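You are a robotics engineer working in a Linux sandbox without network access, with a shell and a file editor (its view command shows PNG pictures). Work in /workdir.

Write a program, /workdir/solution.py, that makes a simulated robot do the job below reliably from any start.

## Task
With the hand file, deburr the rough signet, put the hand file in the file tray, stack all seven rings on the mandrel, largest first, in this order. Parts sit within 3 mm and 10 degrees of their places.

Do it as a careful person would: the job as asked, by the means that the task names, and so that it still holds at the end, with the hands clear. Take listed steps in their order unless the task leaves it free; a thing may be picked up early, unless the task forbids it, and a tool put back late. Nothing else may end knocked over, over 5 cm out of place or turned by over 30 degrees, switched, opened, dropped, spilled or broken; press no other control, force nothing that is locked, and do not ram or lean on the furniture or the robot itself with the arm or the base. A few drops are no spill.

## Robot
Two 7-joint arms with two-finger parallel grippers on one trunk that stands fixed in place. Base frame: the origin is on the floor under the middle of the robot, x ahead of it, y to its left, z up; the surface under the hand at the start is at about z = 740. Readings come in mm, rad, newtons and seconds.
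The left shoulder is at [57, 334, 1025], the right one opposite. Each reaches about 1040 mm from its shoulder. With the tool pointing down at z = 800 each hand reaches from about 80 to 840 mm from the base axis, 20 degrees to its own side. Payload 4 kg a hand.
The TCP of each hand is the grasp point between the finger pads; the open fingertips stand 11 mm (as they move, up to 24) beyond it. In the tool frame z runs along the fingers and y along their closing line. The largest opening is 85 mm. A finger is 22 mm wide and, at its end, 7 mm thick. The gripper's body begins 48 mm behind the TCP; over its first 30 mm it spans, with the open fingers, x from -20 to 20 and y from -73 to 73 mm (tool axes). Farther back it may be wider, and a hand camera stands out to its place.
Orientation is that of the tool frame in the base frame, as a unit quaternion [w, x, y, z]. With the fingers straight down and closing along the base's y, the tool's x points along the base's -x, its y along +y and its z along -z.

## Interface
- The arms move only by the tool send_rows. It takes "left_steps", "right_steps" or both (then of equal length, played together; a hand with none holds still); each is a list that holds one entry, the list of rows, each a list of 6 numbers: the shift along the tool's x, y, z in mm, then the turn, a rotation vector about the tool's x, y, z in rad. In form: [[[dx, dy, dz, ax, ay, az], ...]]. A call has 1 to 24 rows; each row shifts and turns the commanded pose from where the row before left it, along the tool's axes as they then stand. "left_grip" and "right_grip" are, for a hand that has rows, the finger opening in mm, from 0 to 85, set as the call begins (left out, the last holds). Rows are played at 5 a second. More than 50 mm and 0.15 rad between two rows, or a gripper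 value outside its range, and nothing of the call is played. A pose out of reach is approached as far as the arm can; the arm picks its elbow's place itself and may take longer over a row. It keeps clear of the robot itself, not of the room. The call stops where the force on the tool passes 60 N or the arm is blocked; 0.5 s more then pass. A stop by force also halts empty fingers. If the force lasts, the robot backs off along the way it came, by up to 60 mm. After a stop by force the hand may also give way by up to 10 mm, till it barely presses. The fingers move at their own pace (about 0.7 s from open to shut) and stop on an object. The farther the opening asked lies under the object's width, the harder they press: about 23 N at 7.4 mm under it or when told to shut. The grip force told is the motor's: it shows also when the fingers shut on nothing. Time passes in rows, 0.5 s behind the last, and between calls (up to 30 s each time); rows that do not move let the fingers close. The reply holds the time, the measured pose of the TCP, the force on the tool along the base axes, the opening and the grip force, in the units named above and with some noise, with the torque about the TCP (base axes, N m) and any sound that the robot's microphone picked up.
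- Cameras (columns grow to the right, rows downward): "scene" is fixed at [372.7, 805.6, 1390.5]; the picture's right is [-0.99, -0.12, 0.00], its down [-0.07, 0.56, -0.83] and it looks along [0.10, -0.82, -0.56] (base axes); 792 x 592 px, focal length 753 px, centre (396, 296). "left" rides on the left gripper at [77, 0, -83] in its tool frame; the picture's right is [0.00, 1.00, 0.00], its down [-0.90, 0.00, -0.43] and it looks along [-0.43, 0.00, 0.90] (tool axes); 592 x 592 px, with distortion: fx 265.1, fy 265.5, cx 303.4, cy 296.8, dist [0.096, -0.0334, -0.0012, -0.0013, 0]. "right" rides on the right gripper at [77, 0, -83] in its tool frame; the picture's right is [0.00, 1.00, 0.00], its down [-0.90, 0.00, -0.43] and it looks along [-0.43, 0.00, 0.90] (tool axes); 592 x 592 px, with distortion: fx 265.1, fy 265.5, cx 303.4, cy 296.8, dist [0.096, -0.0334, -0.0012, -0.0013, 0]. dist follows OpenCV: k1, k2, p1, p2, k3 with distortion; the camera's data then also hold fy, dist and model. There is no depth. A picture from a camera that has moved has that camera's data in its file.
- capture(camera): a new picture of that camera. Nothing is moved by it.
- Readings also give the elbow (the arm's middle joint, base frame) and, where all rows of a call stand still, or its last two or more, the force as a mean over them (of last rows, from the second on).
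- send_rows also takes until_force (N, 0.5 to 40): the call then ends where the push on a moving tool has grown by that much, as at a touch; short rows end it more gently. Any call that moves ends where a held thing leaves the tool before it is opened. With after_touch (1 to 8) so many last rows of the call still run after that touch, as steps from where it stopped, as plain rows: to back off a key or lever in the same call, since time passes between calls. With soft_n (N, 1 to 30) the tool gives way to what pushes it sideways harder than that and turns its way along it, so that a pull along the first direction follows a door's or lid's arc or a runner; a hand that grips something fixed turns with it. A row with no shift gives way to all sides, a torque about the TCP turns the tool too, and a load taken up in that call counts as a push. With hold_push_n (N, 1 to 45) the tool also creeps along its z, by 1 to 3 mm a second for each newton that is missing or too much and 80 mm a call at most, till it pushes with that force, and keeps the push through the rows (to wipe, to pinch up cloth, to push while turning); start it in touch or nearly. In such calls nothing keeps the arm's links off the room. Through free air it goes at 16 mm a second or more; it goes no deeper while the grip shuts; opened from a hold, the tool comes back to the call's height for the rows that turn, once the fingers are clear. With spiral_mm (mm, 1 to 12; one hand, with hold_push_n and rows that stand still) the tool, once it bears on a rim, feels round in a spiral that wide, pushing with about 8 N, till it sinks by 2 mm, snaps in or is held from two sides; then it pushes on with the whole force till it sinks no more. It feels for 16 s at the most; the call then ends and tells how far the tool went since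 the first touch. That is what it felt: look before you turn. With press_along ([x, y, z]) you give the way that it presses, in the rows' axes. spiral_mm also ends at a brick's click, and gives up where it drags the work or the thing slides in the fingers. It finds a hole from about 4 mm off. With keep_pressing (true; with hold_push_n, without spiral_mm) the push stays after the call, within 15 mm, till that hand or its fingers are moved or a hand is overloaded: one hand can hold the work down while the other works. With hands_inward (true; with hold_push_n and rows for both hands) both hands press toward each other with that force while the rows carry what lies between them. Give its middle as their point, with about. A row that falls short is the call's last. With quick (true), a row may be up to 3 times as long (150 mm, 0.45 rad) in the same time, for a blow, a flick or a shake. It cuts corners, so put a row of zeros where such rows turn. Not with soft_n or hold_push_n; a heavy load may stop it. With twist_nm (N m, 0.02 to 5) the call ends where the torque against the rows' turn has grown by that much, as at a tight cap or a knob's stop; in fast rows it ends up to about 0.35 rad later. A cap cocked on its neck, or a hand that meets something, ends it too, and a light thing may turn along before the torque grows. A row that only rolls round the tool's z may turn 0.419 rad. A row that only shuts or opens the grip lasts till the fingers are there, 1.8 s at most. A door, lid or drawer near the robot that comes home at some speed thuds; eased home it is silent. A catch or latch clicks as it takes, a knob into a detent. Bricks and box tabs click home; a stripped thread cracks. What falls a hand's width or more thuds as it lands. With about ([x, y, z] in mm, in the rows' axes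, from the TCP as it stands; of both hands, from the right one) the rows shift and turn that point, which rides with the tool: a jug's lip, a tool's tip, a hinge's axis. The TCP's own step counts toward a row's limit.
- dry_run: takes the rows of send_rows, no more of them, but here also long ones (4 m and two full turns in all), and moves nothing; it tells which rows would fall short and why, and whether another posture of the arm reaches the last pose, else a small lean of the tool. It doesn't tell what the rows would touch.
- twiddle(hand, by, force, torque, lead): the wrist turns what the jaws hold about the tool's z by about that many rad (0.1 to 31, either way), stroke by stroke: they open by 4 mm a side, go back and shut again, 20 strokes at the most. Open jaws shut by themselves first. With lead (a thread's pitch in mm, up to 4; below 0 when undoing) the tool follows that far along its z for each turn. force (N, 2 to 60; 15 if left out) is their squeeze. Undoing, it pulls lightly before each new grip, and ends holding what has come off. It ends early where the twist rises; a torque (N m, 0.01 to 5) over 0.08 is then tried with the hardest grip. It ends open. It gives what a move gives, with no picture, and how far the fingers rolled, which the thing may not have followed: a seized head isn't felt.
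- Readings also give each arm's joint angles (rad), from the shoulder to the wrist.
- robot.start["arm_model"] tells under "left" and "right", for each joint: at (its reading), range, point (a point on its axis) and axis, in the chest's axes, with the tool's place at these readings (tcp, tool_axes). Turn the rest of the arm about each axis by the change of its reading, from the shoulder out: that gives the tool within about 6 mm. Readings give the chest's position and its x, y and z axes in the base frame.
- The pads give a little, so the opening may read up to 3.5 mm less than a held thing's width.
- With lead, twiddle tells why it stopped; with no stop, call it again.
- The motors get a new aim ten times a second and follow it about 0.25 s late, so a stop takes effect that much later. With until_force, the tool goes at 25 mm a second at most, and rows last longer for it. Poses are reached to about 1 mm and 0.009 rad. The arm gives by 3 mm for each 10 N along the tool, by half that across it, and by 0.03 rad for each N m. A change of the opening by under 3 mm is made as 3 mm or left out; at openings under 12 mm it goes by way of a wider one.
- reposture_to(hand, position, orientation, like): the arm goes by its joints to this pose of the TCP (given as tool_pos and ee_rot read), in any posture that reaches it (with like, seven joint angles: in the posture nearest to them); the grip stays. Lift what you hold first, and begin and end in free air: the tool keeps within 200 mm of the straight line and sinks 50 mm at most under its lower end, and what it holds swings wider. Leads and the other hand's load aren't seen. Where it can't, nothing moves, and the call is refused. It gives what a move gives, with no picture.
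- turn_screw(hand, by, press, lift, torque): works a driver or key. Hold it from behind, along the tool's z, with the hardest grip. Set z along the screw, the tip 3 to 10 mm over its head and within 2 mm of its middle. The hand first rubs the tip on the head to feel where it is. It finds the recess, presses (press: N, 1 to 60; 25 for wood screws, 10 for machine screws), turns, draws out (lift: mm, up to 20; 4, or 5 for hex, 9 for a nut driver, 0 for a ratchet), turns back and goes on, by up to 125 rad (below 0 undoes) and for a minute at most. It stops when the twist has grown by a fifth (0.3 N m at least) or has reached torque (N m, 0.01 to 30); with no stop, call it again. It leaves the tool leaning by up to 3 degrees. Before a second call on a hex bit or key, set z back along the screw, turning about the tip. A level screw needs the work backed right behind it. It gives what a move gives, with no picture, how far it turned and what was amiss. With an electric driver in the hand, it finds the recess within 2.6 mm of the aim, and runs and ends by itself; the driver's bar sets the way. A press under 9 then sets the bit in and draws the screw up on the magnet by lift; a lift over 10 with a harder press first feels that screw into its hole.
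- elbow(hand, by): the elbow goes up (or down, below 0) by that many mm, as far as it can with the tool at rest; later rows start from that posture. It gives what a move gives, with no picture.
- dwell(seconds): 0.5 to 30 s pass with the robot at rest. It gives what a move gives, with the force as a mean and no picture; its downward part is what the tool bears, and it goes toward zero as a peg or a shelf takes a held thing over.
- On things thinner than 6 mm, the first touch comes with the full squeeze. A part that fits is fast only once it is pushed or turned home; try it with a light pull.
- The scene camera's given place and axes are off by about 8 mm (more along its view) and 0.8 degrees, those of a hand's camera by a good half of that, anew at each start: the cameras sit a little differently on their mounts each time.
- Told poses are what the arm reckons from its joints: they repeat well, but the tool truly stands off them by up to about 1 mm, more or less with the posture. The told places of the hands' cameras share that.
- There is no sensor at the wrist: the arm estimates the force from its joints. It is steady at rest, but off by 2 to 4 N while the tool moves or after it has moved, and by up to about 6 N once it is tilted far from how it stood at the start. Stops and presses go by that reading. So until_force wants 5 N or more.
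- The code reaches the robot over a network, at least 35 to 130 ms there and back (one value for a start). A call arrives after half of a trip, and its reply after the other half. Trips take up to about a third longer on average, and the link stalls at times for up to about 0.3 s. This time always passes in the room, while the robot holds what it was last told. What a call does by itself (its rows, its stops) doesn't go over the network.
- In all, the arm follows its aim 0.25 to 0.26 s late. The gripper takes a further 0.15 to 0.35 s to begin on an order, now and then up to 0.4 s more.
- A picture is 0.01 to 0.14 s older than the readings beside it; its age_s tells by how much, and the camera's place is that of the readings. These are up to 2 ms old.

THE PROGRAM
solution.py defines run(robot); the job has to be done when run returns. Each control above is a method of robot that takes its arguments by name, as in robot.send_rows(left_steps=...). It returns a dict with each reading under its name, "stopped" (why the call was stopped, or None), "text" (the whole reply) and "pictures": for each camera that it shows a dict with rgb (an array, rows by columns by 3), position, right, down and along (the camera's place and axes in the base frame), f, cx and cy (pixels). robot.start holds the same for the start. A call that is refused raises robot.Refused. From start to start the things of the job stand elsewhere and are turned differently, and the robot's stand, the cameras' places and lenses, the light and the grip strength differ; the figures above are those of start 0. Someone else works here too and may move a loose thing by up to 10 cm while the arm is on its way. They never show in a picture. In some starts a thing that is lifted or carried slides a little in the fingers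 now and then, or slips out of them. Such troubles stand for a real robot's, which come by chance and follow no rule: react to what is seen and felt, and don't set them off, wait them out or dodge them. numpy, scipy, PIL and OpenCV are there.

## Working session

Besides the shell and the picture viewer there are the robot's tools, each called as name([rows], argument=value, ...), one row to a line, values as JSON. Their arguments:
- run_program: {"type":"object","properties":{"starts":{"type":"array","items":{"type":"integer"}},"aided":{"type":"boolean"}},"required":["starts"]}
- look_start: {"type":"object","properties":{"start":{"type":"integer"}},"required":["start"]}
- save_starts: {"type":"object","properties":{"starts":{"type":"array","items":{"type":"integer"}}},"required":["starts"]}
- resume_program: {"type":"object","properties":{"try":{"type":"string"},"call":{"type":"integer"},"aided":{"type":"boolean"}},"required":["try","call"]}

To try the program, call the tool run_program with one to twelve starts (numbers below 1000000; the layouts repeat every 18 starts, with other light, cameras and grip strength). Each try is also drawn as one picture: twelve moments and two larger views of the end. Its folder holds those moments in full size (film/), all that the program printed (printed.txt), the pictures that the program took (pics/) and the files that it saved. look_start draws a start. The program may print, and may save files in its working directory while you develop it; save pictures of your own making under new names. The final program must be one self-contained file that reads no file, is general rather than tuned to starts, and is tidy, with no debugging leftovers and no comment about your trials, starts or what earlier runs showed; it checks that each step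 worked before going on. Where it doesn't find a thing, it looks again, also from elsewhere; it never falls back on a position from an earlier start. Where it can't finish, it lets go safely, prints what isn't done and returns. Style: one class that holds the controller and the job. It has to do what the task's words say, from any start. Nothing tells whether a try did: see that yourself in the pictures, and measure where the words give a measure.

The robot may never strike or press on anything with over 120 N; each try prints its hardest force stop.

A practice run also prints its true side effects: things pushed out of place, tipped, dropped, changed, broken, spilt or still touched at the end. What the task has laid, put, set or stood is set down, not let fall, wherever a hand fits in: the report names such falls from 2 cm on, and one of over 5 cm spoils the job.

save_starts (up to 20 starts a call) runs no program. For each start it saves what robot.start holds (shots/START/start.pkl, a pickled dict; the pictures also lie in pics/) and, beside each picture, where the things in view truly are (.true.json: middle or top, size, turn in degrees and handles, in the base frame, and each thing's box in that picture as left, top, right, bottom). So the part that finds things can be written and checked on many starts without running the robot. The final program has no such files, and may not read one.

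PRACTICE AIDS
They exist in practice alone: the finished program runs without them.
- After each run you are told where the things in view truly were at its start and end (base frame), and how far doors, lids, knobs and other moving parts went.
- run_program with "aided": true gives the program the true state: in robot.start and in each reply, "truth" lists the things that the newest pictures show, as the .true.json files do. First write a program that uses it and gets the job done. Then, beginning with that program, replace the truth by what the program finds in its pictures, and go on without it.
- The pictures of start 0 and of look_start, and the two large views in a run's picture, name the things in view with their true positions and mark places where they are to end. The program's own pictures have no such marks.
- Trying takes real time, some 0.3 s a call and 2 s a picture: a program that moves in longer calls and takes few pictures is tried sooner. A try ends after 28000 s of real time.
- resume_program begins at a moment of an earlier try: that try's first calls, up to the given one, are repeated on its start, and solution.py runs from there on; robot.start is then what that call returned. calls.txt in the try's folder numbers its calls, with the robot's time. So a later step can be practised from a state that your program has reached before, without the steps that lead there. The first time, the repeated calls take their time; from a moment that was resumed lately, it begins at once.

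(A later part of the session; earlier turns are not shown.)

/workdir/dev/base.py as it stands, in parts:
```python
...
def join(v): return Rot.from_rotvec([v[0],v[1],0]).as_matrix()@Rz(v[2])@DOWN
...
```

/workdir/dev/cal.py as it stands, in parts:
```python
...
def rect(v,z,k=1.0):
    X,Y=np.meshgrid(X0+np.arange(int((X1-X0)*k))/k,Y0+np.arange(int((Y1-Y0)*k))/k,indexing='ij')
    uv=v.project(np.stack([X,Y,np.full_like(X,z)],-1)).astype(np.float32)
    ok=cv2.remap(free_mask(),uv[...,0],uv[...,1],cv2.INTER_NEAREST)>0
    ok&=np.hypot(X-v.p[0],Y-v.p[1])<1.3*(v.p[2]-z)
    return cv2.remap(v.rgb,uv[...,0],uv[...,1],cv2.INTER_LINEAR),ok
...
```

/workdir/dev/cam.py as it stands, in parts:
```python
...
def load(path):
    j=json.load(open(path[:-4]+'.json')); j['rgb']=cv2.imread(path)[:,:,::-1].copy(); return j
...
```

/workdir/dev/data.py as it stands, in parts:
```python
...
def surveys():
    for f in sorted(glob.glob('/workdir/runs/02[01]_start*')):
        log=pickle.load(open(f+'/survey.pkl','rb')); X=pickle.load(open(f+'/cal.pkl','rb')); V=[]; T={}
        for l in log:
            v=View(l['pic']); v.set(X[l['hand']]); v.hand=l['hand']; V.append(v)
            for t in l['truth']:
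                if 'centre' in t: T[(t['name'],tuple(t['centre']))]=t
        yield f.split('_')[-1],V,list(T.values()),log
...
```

View /tmp/m.png

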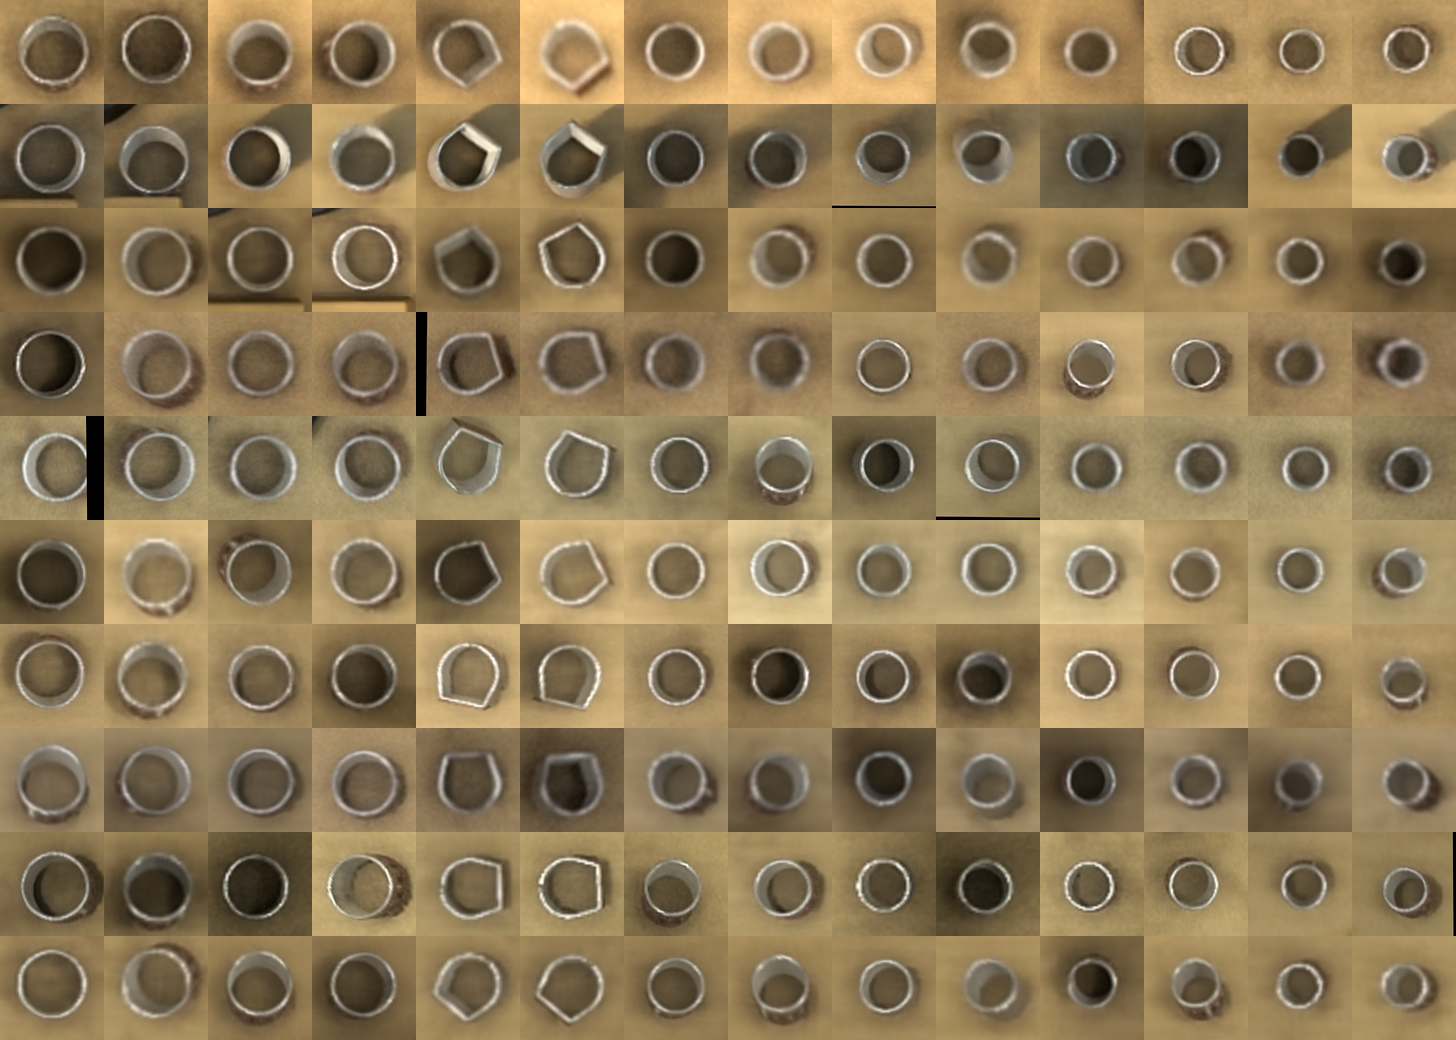

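```bash
cd /workdir; ls; ls dev; cat dev/base.py; cat dev/cal.py; cat dev/data.py
```

```text
dev
pics
runs
shots
solution.py
start0
base.py
cal.py
cam.py
data.py
e1.py
e10.py
e11.py
e12.py
e13.py
e14.py
e15.py
e16.py
e17.py
e2.py
e3.py
e4.py
e5.py
e6.py
e7.py
e8.py
e9.py
mont.py
import numpy as np, cv2, json, pickle
from scipy.spatial.transform import Rotation as Rot
def qmat(q): return Rot.from_quat([q[1],q[2],q[3],q[0]]).as_matrix()
DOWN=np.diag([-1.,1,-1])
def Rz(a): return Rot.from_rotvec([0,0,a]).as_matrix()
def Ry(a): return Rot.from_rotvec([0,a,0]).as_matrix()
def Rx(a): return Rot.from_rotvec([a,0,0]).as_matrix()
CAM=np.array([77.,0,-83])
class B:
    def __init__(s,robot):
        s.r=robot; s.last=robot.start
    def pose(s,h):
        return np.array(s.last[h+'_tool_pos'],float),qmat(s.last[h+'_ee_rot'])
    def rows(s,p0,R0,p1,R1,step=40,turn=0.13):
        rv=Rot.from_matrix(R0.T@R1).as_rotvec()
        n=max(1,int(np.ceil(max(np.linalg.norm(p1-p0)/step,np.linalg.norm(rv)/turn))))
        out=[];R=R0
        for i in range(n):
            out.append([*(R.T@(p1-p0)/n),*(rv/n)]); R=R@Rot.from_rotvec(rv/n).as_matrix()
        return [[float(v) for v in r] for r in out]
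    def send(s,h,rows,grip=None,**kw):
        for i in range(0,len(rows),24):
            a={h+'_steps':[rows[i:i+24]]}
            if grip is not None: a[h+'_grip']=grip
            s.last=s.r.send_rows(**a,**kw)
            if s.last['stopped']: print('STOP',s.last['stopped']); break
        return s.last
    def go(s,h,p,R=None,grip=None,step=40,**kw):
        p0,R0=s.pose(h)
        if R is None: R=R0
        r=s.send(h,s.rows(p0,R0,np.array(p,float),R,step),grip,**kw)
        p1,R1=s.pose(h)
        print(h,'t',r['t'],'to',np.round(p,1),'err',np.round(p1-p,2),np.round(Rot.from_matrix(R1@R.T).as_rotvec(),4),'F',r[h+'_contact_force'],'w',r[h+'_grip_width'],r[h+'_grip_force'],list(r.get('pictures',{})))
        return r
    def truth(s,name):
        return [t for t in s.r.start['truth'] if t['name']==name]
Z=[[0]*6]
def frame(x,z):
    x=np.array(x,float);z=np.array(z,float); return np.c_[x,np.cross(z,x),z]
def split(R,h):
    z=R[:,2]; ax=np.cross([0,0,-1.],z); s=np.linalg.norm(ax)
    sw=ax/s*np.arctan2(s,-z[2]) if s>1e-9 else np.zeros(3)
    M=Rot.from_rotvec(-sw).as_matrix()@R@DOWN
    yaw=np.arctan2(M[1,0],M[0,0]); mid=np.radians(130 if h=='left' else -130)
    return np.r_[sw[:2],(yaw-mid+np.pi)%(2*np.pi)-np.pi+mid]
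def join(v): return Rot.from_rotvec([v[0],v[1],0]).as_matrix()@Rz(v[2])@DOWN
def _rows(s,h,p0,R0,p1,R1,step=40,turn=0.13):
    a,b=split(R0,h),split(R1,h)
    n=max(1,int(np.ceil(max(np.linalg.norm(p1-p0)/step,np.linalg.norm(b-a)/turn))))
    out=[];R=R0
    for i in range(1,n+1):
        Rn=join(a+(b-a)*i/n)
        out.append([float(v) for v in (*(R.T@(p1-p0)/n),*Rot.from_matrix(R.T@Rn).as_rotvec())]); R=Rn
    return out
def _go(s,h,p,R=None,grip=None,step=40,turn=0.13,**kw):
    p0,R0=s.pose(h)
    if R is None: R=R0
    r=s.send(h,_rows(s,h,p0,R0,np.array(p,float),R,step,turn),grip,**kw)
    p1,R1=s.pose(h)
    if np.linalg.norm(p1-p)>3 or Rot.from_matrix(R1@R.T).magnitude()>0.03:
        print(h,'t',r['t'],'to',np.round(p,1),'err',np.round(p1-p,2),np.round(Rot.from_matrix(R1@R.T).as_rotvec(),4),'F',r[h+'_contact_force'],'w',r[h+'_grip_width'],r[h+'_joint angles'])
    return r
B.go=_go
import numpy as np, cv2, pickle, sys, time, itertools
from scipy.spatial.transform import Rotation as Rot
from scipy.optimize import least_squares
class View:
    def __init__(s,pic):
        s.rgb=pic['rgb']; R=np.array([pic['right'],pic['down'],pic['along']],float).T
        u,_,vt=np.linalg.svd(R); s.R0=u@vt; s.p0=np.array(pic['position'],float)
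        s.K0=np.array([pic['f'],pic['fy'],pic['cx'],pic['cy']]); s.d0=np.array(pic['dist'],float); s.set(np.zeros(12))
    def set(s,x):
        x=np.r_[x,np.zeros(12-len(x))]
        s.p=s.p0+s.R0@x[:3]; s.R=s.R0@Rot.from_rotvec(x[3:6]/200).as_matrix()
        k=s.K0+x[6:10]; s.K=np.array([[k[0],0,k[2]],[0,k[1],k[3]],[0,0,1]]); s.d=s.d0+np.r_[x[10:12]/100,0,0,0]
    def project(s,P):
        q=(P-s.p)@s.R; z=np.maximum(q[...,2],1e-3); x=q[...,0]/z; y=q[...,1]/z
        k1,k2,p1,p2,_=s.d; r2=x*x+y*y; g=np.where(r2<3,1+k1*r2+k2*r2*r2,10)
        return np.stack([s.K[0,0]*(x*g+2*p1*x*y+p2*(r2+2*x*x))+s.K[0,2],s.K[1,1]*(y*g+p1*(r2+2*y*y)+2*p2*x*y)+s.K[1,2]],-1)
    def rays(s,uv):
        n=cv2.undistortPointsIter(np.asarray(uv,float).reshape(-1,1,2),s.K,s.d,None,None,(3,20,1e-6)).reshape(-1,2)
        r=np.c_[n,np.ones(len(n))]@s.R.T; return r/np.linalg.norm(r,axis=1,keepdims=True)
    def onplane(s,uv,z):
        r=s.rays(uv); return s.p+r*((z-s.p[2])/r[:,2:])
def free_mask():
    m=np.ones((592,592),np.uint8)
    cv2.fillPoly(m,[np.array([[0,455],[100,425],[130,385],[185,335],[240,335],[240,400],[225,490],[375,490],[365,400],[365,335],[425,335],[480,385],[500,425],[592,455],[592,592],[0,592]])],0)
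    return m
def sift_cal(V,n=6):
    sift=cv2.SIFT_create(1500,contrastThreshold=0.012,enable_precise_upscale=True); M=free_mask()
    F=[sift.detectAndCompute(cv2.cvtColor(v.rgb,cv2.COLOR_RGB2GRAY),M) for v in V]
    pairs=[]; bf=cv2.BFMatcher()
    for i,j in itertools.combinations(range(len(V)),2):
        m=[a for a,b in bf.knnMatch(F[i][1],F[j][1],k=2) if a.distance<0.7*b.distance and F[i][0][a.queryIdx].size<12]
        if len(m)>5: pairs.append((i,j,np.array([F[i][0][a.queryIdx].pt for a in m]),np.array([F[j][0][a.trainIdx].pt for a in m])))
    def res(x):
        for v in V: v.set(x)
        o=[]
        for i,j,a,b in pairs:
            ra,rb=V[i].rays(a),V[j].rays(b); t=V[j].p-V[i].p; t/=np.linalg.norm(t)
            na,nb=np.cross(t,ra),np.cross(t,rb)
            o.append(265*np.sum(na*rb,1)/np.sqrt((na*na).sum(1)+(nb*nb).sum(1)))
        return np.concatenate(o)
    x=np.zeros(n)
    for sc in (4,1.5,0.5): x=least_squares(res,x,loss='cauchy',f_scale=sc,diff_step=None).x
    r=res(x); return x,len(r),(abs(r)<1).sum(),np.median(abs(r))
X0,X1,Y0,Y1=320,800,-420,420
def rect(v,z,k=1.0):
    X,Y=np.meshgrid(X0+np.arange(int((X1-X0)*k))/k,Y0+np.arange(int((Y1-Y0)*k))/k,indexing='ij')
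    uv=v.project(np.stack([X,Y,np.full_like(X,z)],-1)).astype(np.float32)
    ok=cv2.remap(free_mask(),uv[...,0],uv[...,1],cv2.INTER_NEAREST)>0
    ok&=np.hypot(X-v.p[0],Y-v.p[1])<1.3*(v.p[2]-z)
    return cv2.remap(v.rgb,uv[...,0],uv[...,1],cv2.INTER_LINEAR),ok
def plane_cal(V,x,n=6,freez=False):
    x=np.r_[x,np.zeros(12)][:n]; z0=740.
    for search in (14,3):
        for v in V: v.set(x)
        G=[]
        for v in V:
            im,ok=rect(v,z0); f=im.astype(np.float32)
            g=np.log(f.mean(2)+5); g=cv2.GaussianBlur(g,(0,0),1.0)-cv2.GaussianBlur(g,(0,0),6)
            wood=ok&(f[...,0]>f[...,2]*1.2)&(f[...,1]>f[...,0]*0.68)&(f[...,1]<f[...,0]*1.02)&(abs(g)<0.15)
            G.append((g,cv2.erode(wood.astype(np.uint8),np.ones((31,31),np.uint8),borderValue=0)))
        pairs=[];h=12
        for i,j in itertools.combinations(range(len(V)),2):
            m=G[i][1]&G[j][1]; b=h+search; m[:b]=0;m[-b-1:]=0;m[:,:b]=0;m[:,-b-1:]=0
            pts=cv2.goodFeaturesToTrack(G[i][0],40,0.05,14,mask=m,blockSize=15)
            if pts is None: continue
            A=[];Bq=[]
            for c,r in pts[:,0].astype(int):
                s=cv2.matchTemplate(G[j][0][r-b:r+b+1,c-b:c+b+1],G[i][0][r-h:r+h+1,c-h:c+h+1],cv2.TM_CCOEFF_NORMED)
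                u,w=np.unravel_index(s.argmax(),s.shape)
                if s[u,w]<0.75 or min(u,w)==0 or max(u,w)==2*search: continue
                q=s[u-1:u+2,w-1:w+2]; gr=np.array([q[2,1]-q[0,1],q[1,2]-q[1,0]])/2
                xy=(q[2,2]+q[0,0]-q[0,2]-q[2,0])/4; H=np.array([[q[2,1]+q[0,1]-2*q[1,1],xy],[xy,q[1,2]+q[1,0]-2*q[1,1]]])
                if np.linalg.eigvalsh(H)[1]>-0.01: continue
                d=np.array([u,w])-search-np.linalg.solve(H,gr)
                A.append([X0+r,Y0+c,z0]); Bq.append([X0+r+d[0],Y0+c+d[1],z0])
            if A: pairs.append((i,j,V[i].project(np.array(A)),V[j].project(np.array(Bq))))
        def res(y):
            for v in V: v.set(y[:n])
            z=y[n] if freez else 740
            return np.concatenate([(V[i].onplane(a,z)-V[j].onplane(b,z))[:,:2].ravel() for i,j,a,b in pairs])
        y=np.r_[x,z0] if freez else x
        for sc in (3,1,0.4): y=least_squares(res,y,loss='cauchy',f_scale=sc).x
        x=y[:n]
        if freez: z0=y[n]
    r=res(y); return y,len(r),(abs(r)<1).sum(),np.median(abs(r))
if __name__=='__main__':
    np.set_printoptions(precision=2,suppress=True,linewidth=150)
    for f in sys.argv[1:]:
        log=pickle.load(open(f+'/survey.pkl','rb'))
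        for h in ('left','right'):
            V=[View(l['pic']) for l in log if l['hand']==h]
            t=time.time(); print(f,h)
            print(' sift6 ',*sift_cal(V),time.time()-t); print(' sift12',*sift_cal(V,12))
            t=time.time(); print(' pl6   ',*plane_cal(V,np.zeros(6)),time.time()-t)
            print(' pl6z  ',*plane_cal(V,np.zeros(6),6,True)); print(' pl12z ',*plane_cal(V,np.zeros(6),12,True))
import sys,glob; sys.path.insert(0,'/workdir/dev')
from cal import *
def surveys():
    for f in sorted(glob.glob('/workdir/runs/02[01]_start*')):
        log=pickle.load(open(f+'/survey.pkl','rb')); X=pickle.load(open(f+'/cal.pkl','rb')); V=[]; T={}
        for l in log:
            v=View(l['pic']); v.set(X[l['hand']]); v.hand=l['hand']; V.append(v)
            for t in l['truth']:
                if 'centre' in t: T[(t['name'],tuple(t['centre']))]=t
        yield f.split('_')[-1],V,list(T.values()),log
def rings(T): return sorted([t for t in T if t['name'] in('filigree ring','plain band','rough signet')],key=lambda t:-sum(t['size'][:2]))
def samp(v,P):
    uv=v.project(P).astype(np.float32); return cv2.remap(v.rgb,uv[...,0],uv[...,1],cv2.INTER_CUBIC)
```

```bash
cd /workdir; cat dev/e14.py; cat dev/e16.py; cat dev/e17.py; cat dev/mont.py
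```

```text
def lean(d,lam):
    d=np.array(d,float); up=np.array([0,0,1.]); c,s=np.cos(np.radians(lam)),np.sin(np.radians(lam))
    return frame(d*c+up*s,d*s-up*c)
def see(robot,h,name):
    return [t for t in robot.capture(camera=h)['truth'] if t['name']==name][0]
def run(robot):
    b=B(robot); BL=np.array([478,-45,0.])
    t=b.truth('rough signet')[0]
    b.go('right',[440,-300,1078])
    for up in (170,60,20,20):
        sg=np.array(t['centre']); ya=np.radians(t['yaw'])
        R=Rz(ya)@DOWN
        p=sg.copy(); p[2]=765.5
        b.go('left',p+[0,0,up],R,grip=38); t=see(robot,'left','rough signet'); print(up,t['centre'])
    b.go('left',p,R,step=10)
    b.send('left',Z,grip=0); b.go('left',p+[0,0,170],R)
    R=Rz(np.pi/2)@DOWN
    b.go('left',BL+[0,0,935],R); b.go('left',BL+[0,0,790],R)
    b.send('left',Z*2); print(b.last['left_contact_force'])
    r=b.send('left',[[0,0,2,0,0,0]]*15,until_force=5); print(r['left_tool_pos'],r['left_contact_force'])
    b.send('left',Z*2,grip=38); print(b.last['left_tool_pos'],b.last['left_contact_force'])
    b.go('left',BL+[0,0,830],R); t=see(robot,'left','rough signet'); print(t)
    c=np.array(t['centre']); c[2]=t['foot_top_z'][0]
    R=lean([0,-1,0],55); p=c+[0,4,1.5]-R@[-11,0,24]
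    b.go('left',p+[0,0,40],R); b.go('left',p,R,step=8); robot.capture(camera='left')
    b.send('left',Z,grip=0); print(b.last['left_tool_pos'],b.last['left_contact_force'],b.last['left_grip_width']); print(see(robot,'left','rough signet'))
    t=b.truth('hand file')[0]
    for up in (200,60,20,20):
        f=np.array(t['centre']); ya=np.radians(t['yaw'])
        d=np.array([np.cos(ya),np.sin(ya),0]); R=lean(d,25)
        g=f-25*d; g[2]=748.5; p=g-R@[0,0,21.7]
        b.go('right',p+[0,0,up],R,grip=38); t=see(robot,'right','hand file'); print(up,t['centre'])
    b.go('right',p,R,step=10); robot.capture(camera='right')
    b.send('right',Z,grip=0); print(b.last['right_tool_pos'],b.last['right_contact_force'],b.last['right_grip_width'])
    b.go('right',p+[0,0,200],R); robot.capture(camera='right')
    R=lean([0,1,0],25)
    g=c+[0,-11.5-140,11+1]; p=g-R@[0,0,21.7]
    b.go('right',p+[0,-40,170],R); b.go('right',p+[0,0,6],R); robot.capture(camera='right')
    b.go('right',p+[0,80,6],R,step=15); r=robot.capture(camera='right'); robot.capture(camera='left'); robot.capture(camera='scene')
    print([t for t in r['truth'] if t['name'] in ('hand file','rough signet')],b.last['right_tool_pos'])
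def run(robot):
    b=B(robot); b.send('right',Z)
    p,R=b.pose('right')
    p=np.array([475,-120,777.5])
    def info(tag):
        r=robot.capture(camera='right')
        print(tag,b.last['t'],b.last['right_tool_pos'],b.last['right_contact_force'],b.last['left_contact_force'],[(t['centre'],t['tilt'],t['foot_top_z']) for t in r['truth'] if t['name'] in ('hand file','rough signet')])
    def look():
        b.go('right',p+[0,-10,14],R); b.go('right',p+[0,-100,14],R); robot.capture(camera='left')
        b.go('right',p+[0,-10,14],R);  b.go('right',p+[0,0,3],R)
    e=np.array([0,np.cos(np.radians(8.5)),np.sin(np.radians(8.5))])
    for push in (2,4,6,9,12,12):
        rows=[[*map(float,R.T@(15*(1,-1,-1,1)[i%4]*e)),0,0,0] for i in range(24)]
        b.go('right',p,R); b.send('right',Z*2); info('before')
        b.send('right',Z*6,hold_push_n=push,press_along=[float(v) for v in R.T@[0,0,-1]]); info('pressed')
        for k in range(2):
            b.send('right',rows,hold_push_n=push,press_along=[float(v) for v in R.T@[0,0,-1]]); info(push)
        look()
def pose_of(a,lam):
    a=np.radians(a); d=-np.array([np.cos(a),np.sin(a),0]); up=np.array([0,0,1.]); c,s=np.cos(np.radians(lam)),np.sin(np.radians(lam))
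    return frame(d*c+up*s,d*s-up*c)
def run(robot):
    b=B(robot); log=[]
    b.go('right',[380,-450,1080]); 
    for h,sg in (('left',1),('right',-1)):
        views=[((370,240,1020),0,0),((560,240,1020),0,0),((560,40,1000),0,0),((370,40,1000),0,0),
               ((430,100,985),0,-35),
               ((500,-20,1040),90,0),((620,130,1000),90,0),((450,150,1100),90,0),
               ((690,200,1020),180,0),((690,0,1020),180,0),((520,60,1060),150,25),((500,200,985),270,-35)]
        for c,a,lam in views:
            R=pose_of(sg*a,lam); p=np.array(c)*[1,sg,1]-R@CAM
            if a==270: b.go(h,[500,sg*150,1000],pose_of(sg*220,0))
            b.go(h,p,R); b.send(h,Z)
            r=robot.capture(camera=h); pic=r['pictures'][h]
            log.append(dict(hand=h,pic=pic,read={k:v for k,v in b.last.items() if k not in('pictures','truth','text')},truth=r['truth']))
        b.go(h,[450,sg*250,1080],pose_of(sg*130,0)); b.go(h,[380,sg*450,1080],pose_of(sg*60,0))
    pickle.dump(log,open('survey.pkl','wb'))
import sys,cv2,numpy as np
# usage: mont.py out cols scale file[:x0,y0,x1,y1] ...
out,cols,size=sys.argv[1],int(sys.argv[2]),int(sys.argv[3])
ims=[]
for a in sys.argv[4:]:
    f,*c=a.split(':'); im=cv2.imread(f)
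    if c:
        x0,y0,x1,y1=map(int,c[0].split(',')); im=im[y0:y1,x0:x1]
    k=size/max(im.shape[:2]); im=cv2.resize(im,None,fx=k,fy=k,interpolation=cv2.INTER_CUBIC if k>1 else cv2.INTER_AREA)
    t=np.zeros((size,size,3),np.uint8); t[:im.shape[0],:im.shape[1]]=im[:size,:size]
    cv2.putText(t,f.split('/')[-1][:-4],(3,14),0,0.45,(0,255,0),1); ims.append(t)
while len(ims)%cols: ims.append(np.zeros_like(ims[0]))
cv2.imwrite(out,np.vstack([np.hstack(ims[i:i+cols]) for i in range(0,len(ims),cols)]))
```

View /workdir/start0/pics/000_scene.png

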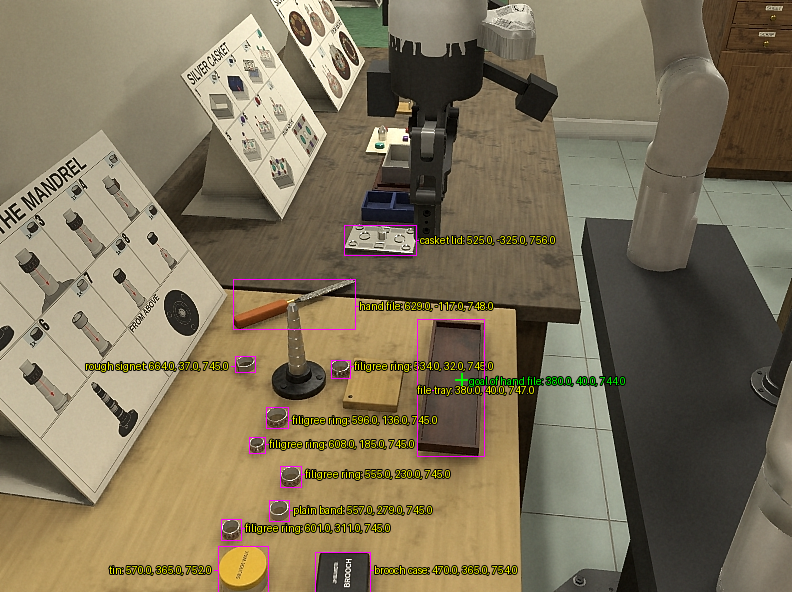

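```bash
cd /workdir; cat > /tmp/lay.py <<'E'
import sys; sys.path.insert(0,'/workdir/dev')
import json,glob,numpy as np
for n in range(18):
    T={}
    for f in glob.glob(f'shots/{n}/pics/*.true.json'):
        j=json.load(open(f)); 
        L=j if isinstance(j,list) else j.get('things',j.get('truth',[]))
        for t in L:
            if 'centre' in t: T[(t['name'],tuple(t['centre']))]=t
    print(n,' | '.join(f"{t['name'][:9]} {t['centre'][0]:.0f},{t['centre'][1]:.0f} "+(f"d{t['size'][0]:.0f}" if 'ring' in t['name'] or 'band' in t['name'] else f"y{t['yaw']:.0f}") for t in T.values()))
print(json.dumps(list(T.values()))[:3000])
E
python /tmp/lay.py; ls shots/0 shots/0/pics
```

```text
shots/0:
pics
start.pkl

shots/0/pics:
000_left.json
000_left.png
000_left.true.json
000_right.json
000_right.png
000_right.true.json
000_scene.json
000_scene.png
000_scene.true.jsonTraceback (most recent call last):
  File "/tmp/lay.py", line 10, in <module>
    print(n,' | '.join(f"{t['name'][:9]} {t['centre'][0]:.0f},{t['centre'][1]:.0f} "+(f"d{t['size'][0]:.0f}" if 'ring' in t['name'] or 'band' in t['name'] else f"y{t['yaw']:.0f}") for t in T.values()))
            ~~~~~~~~~~^^^^^^^^^^^^^^^^^^^^^^^^^^^^^^^^^^^^^^^^^^^^^^^^^^^^^^^^^^^^^^^^^^^^^^^^^^^^^^^^^^^^^^^^^^^^^^^^^^^^^^^^^^^^^^^^^^^^^^^^^^^^^^^^^^^^^^^^^^^^^^^^^^^^^^^^^^^^^^^^^^^^^^^^^^^^^^^^^^
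  File "/tmp/lay.py", line 10, in <genexpr>
    print(n,' | '.join(f"{t['name'][:9]} {t['centre'][0]:.0f},{t['centre'][1]:.0f} "+(f"d{t['size'][0]:.0f}" if 'ring' in t['name'] or 'band' in t['name'] else f"y{t['yaw']:.0f}") for t in T.values()))
                                                                                                                                                                    ~^^^^^^^
KeyError: 'yaw'
```

```bash
cd /workdir; cat shots/0/pics/000_scene.true.json | head -c 2500; echo; cat > /tmp/lay.py <<'E'
import json,glob,numpy as np
for n in range(18):
    T={}
    for f in glob.glob(f'shots/{n}/pics/*.true.json'):
        j=json.load(open(f)); 
        L=j if isinstance(j,list) else j.get('things',j.get('truth',[]))
        for t in L:
            if 'centre' in t and any(k in t['name'] for k in ('ring','band','signet','file')): T[(t['name'],tuple(t['centre']))]=t
    print(n,' | '.join(f"{t['name'][:6]} {t['centre'][0]:.0f},{t['centre'][1]:.0f} "+(f"d{t['size'][0]:.0f}" if 'ring' in t['name'] or 'band' in t['name'] else f"y{t.get('yaw',0):.0f}") for t in T.values()))
E
python /tmp/lay.py
```

```text
{"time_s": 0.0, "things": [{"name": "hand file", "centre": [629.0, -117.0, 748.0], "size": [203.0, 17.0, 17.0], "yaw": -138.0, "tilt": 0, "foot_top_z": [740.0, 757.0], "box": [233, 279, 355, 329]}, {"name": "rough signet", "centre": [664.0, 37.0, 745.0], "size": [24.0, 23.0, 11.0], "yaw": 29.0, "tilt": 0, "foot_top_z": [740.0, 751.0], "box": [235, 356, 255, 372]}, {"name": "file tray", "top": [380.0, 40.0, 744.0], "size": [242.0, 62.0], "yaw": -90.0}, {"name": "filigree ring", "centre": [596.0, 136.0, 745.0], "size": [27.0, 27.0, 11.0], "yaw": 130.0, "tilt": 0, "foot_top_z": [740.0, 751.0], "box": [266, 407, 288, 428]}, {"name": "filigree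 ring", "centre": [534.0, 32.0, 745.0], "size": [26.0, 25.0, 11.0], "yaw": -98.0, "tilt": 0, "foot_top_z": [740.0, 751.0], "box": [331, 360, 350, 378]}, {"name": "filigree ring", "centre": [555.0, 230.0, 745.0], "size": [23.0, 22.0, 11.0], "yaw": 15.0, "tilt": 0, "foot_top_z": [740.0, 751.0], "box": [280, 466, 301, 487]}, {"name": "plain band", "centre": [557.0, 279.0, 745.0], "size": [21.0, 20.0, 10.0], "yaw": -51.0, "tilt": 0, "foot_top_z": [740.0, 750.0], "box": [269, 500, 289, 521]}, {"name": "filigree ring", "centre": [601.0, 311.0, 745.0], "size": [20.0, 19.0, 11.0], "yaw": -15.0, "tilt": 0, "foot_top_z": [740.0, 751.0], "box": [221, 519, 241, 540]}, {"name": "filigree ring", "centre": [608.0, 185.0, 745.0], "size": [18.0, 18.0, 10.0], "yaw": -68.0, "tilt": 0, "foot_top_z": [740.0, 750.0], "box": [249, 437, 265, 453]}, {"name": "brooch case", "centre": [470.0, 365.0, 754.0], "size": [50.0, 50.0, 28.0], "yaw": -84.0, "tilt": 0, "foot_top_z": [740.0, 768.0], "box": [315, 552, 370, 592]}, {"name": "file tray", "centre": [380.0, 40.0, 747.0], "size": [254.0, 74.0, 14.0], "yaw": -90.0, "tilt": 0, "foot_top_z": [740.0, 754.0], "box": [417, 319, 484, 456]}, {"name": "casket lid", "centre": [525.0, -325.0, 756.0], "size": [118.0, 82.0, 32.0], "yaw": -2.0, "tilt": 0, "foot_top_z": [740.0, 772.0], "box": [344, 225, 416, 255]}, {"name": "tin", "centre": [570.0, 365.0, 752.0], "size": [47.0, 47.0, 24.0], "yaw": -90.0, "tilt": 0, "foot_top_z": [740.0, 764.0], "box": [218, 546, 268, 592]}, {"name": "teal box lid flap", "centre": [510.0, 439.0, 741.0], "handles": [[510.0, 422.0, 741.0]], "moves": "turns", "axis": [-1.0, 0.0, 0.0], "pivot": [510.0, 464.0, 741.0], "now": 0.0, "shut_open": [90.0, 0.0]}]}
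0 hand f 629,-117 y-138 | rough  664,37 y29 | filigr 596,136 d27 | filigr 534,32 d26 | filigr 555,230 d23 | plain  557,279 d21 | filigr 601,311 d20 | filigr 608,185 d18 | file t 380,40 y-90
1 hand f 537,-212 y-63 | rough  463,95 y-141 | filigr 651,-26 d27 | filigr 531,103 d26 | filigr 602,99 d23 | plain  487,141 d21 | filigr 560,21 d20 | filigr 648,-150 d18 | file t 380,-60 y-90
2 hand f 537,-173 y-164 | rough  350,134 y168 | filigr 487,-252 d27 | filigr 608,-6 d26 | filigr 541,2 d23 | plain  657,-82 d21 | filigr 567,86 d20 | filigr 663,-1 d18 | file t 380,-110 y-90
3 hand f 742,-142 y59 | rough  625,-152 y3 | filigr 731,117 d27 | filigr 749,42 d26 | filigr 437,136 d23 | plain  567,162 d21 | filigr 621,68 d20 | filigr 457,183 d18 | file t 489,-73 y-73
4 hand f 484,-176 y-7 | rough  458,32 y52 | filigr 611,195 d27 | filigr 566,35 d26 | filigr 653,18 d23 | plain  616,-127 d21 | filigr 684,94 d20 | filigr 623,83 d18 | file t 376,34 y94
5 hand f 521,-273 y-87 | rough  687,119 y86 | filigr 526,-14 d27 | filigr 587,-260 d26 | filigr 650,-4 d23 | plain  591,31 d21 | filigr 659,-62 d20 | filigr 635,106 d18 | file t 380,-110 y-90
6 hand f 655,-219 y-64 | rough  675,25 y-88 | filigr 661,-54 d27 | filigr 364,216 d26 | filigr 729,88 d23 | plain  596,197 d21 | filigr 574,77 d20 | filigr 568,-125 d18 | file t 398,3 y-124
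7 hand f 567,-85 y-179 | rough  496,-134 y66 | filigr 468,124 d27 | filigr 495,234 d26 | filigr 644,116 d23 | plain  541,-28 d21 | filigr 425,184 d20 | filigr 596,163 d18 | file t 380,-10 y-90
8 hand f 641,-298 y-139 | rough  659,27 y14 | filigr 709,-61 d27 | filigr 655,-33 d26 | filigr 709,-113 d23 | plain  703,53 d21 | filigr 428,20 d20 | filigr 625,68 d18 | file t 430,-160 y-90
9 hand f 636,-61 y149 | rough  597,234 y140 | filigr 544,239 d27 | filigr 732,119 d26 | filigr 754,164 d23 | plain  737,263 d21 | filigr 557,159 d20 | filigr 651,259 d18 | file t 480,40 y-90
10 hand f 656,-158 y-3 | rough  517,-126 y-150 | filigr 723,-93 d27 | filigr 544,160 d26 | filigr 510,108 d23 | plain  474,172 d21 | filigr 721,-5 d20 | filigr 623,88 d18 | file t 430,-60 y-90
11 hand f 710,-284 y-64 | rough  652,-56 y-73 | filigr 534,0 d27 | filigr 731,-96 d26 | filigr 622,-205 d23 | plain  743,-6 d21 | filigr 733,93 d20 | filigr 588,-263 d18 | file t 430,-160 y-90
12 hand f 634,-178 y-16 | rough  531,115 y-36 | filigr 533,-74 d27 | filigr 625,72 d26 | filigr 615,-101 d23 | plain  481,-201 d21 | filigr 386,140 d20 | filigr 587,161 d18 | file t 384,-21 y-71
13 hand f 643,-175 y-178 | rough  687,41 y166 | filigr 566,-237 d27 | filigr 515,119 d26 | filigr 593,42 d23 | plain  737,-102 d21 | filigr 633,-23 d20 | filigr 526,66 d18 | file t 430,-110 y-90
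14 hand f 544,-238 y-50 | rough  659,3 y45 | filigr 422,51 d27 | filigr 511,-19 d26 | filigr 347,116 d23 | plain  666,105 d21 | filigr 602,5 d20 | filigr 692,-118 d18 | file t 380,-110 y-90
15 hand f 670,-22 y43 | rough  687,238 y21 | filigr 699,91 d27 | filigr 612,258 d26 | filigr 698,304 d23 | plain  537,16 d21 | filigr 413,318 d20 | filigr 748,221 d18 | file t 430,90 y-90
16 hand f 660,2 y87 | rough  402,120 y-23 | filigr 501,-118 d27 | filigr 552,-94 d26 | filigr 547,84 d23 | plain  479,117 d21 | filigr 639,-148 d20 | filigr 599,-119 d18 | file t 395,-98 y103
17 hand f 585,-151 y-94 | rough  609,93 y-64 | filigr 667,93 d27 | filigr 426,105 d26 | filigr 559,50 d23 | plain  670,-170 d21 | filigr 613,21 d20 | filigr 698,-238 d18 | file t 430,-110 y-90
```

```bash
cd /workdir; cat > /tmp/mos.py <<'E'
import sys; sys.path.insert(0,'/workdir/dev')
from data import *
import cal
cal.X0,cal.X1,cal.Y0,cal.Y1=280,900,-470,470
ims=[]
for name,V,T,log in surveys():
    V=[v for i,v in enumerate(V) if i%12 in (0,1,2,3,4,5,6,8,9)]
    S=[]
    for v in V:
        im,ok=rect(v,745); f=im.astype(np.float32); f[~ok]=np.nan; S.append(f)
    m=np.nan_to_num(np.nanmedian(np.array(S),0)).astype(np.uint8)[::-1,::-1].copy()
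    cv2.putText(m,name,(5,20),0,0.7,(255,0,0),2); ims.append(m)
cv2.imwrite('/tmp/a.png',cv2.resize(np.vstack([np.hstack(ims[i:i+2]) for i in range(0,10,2)]),None,fx=0.6,fy=0.6,interpolation=cv2.INTER_AREA)[...,::-1])
E
python /tmp/mos.py 2>&1 | grep -v Warn
```

```text
  m=np.nan_to_num(np.nanmedian(np.array(S),0)).astype(np.uint8)[::-1,::-1].copy()
```

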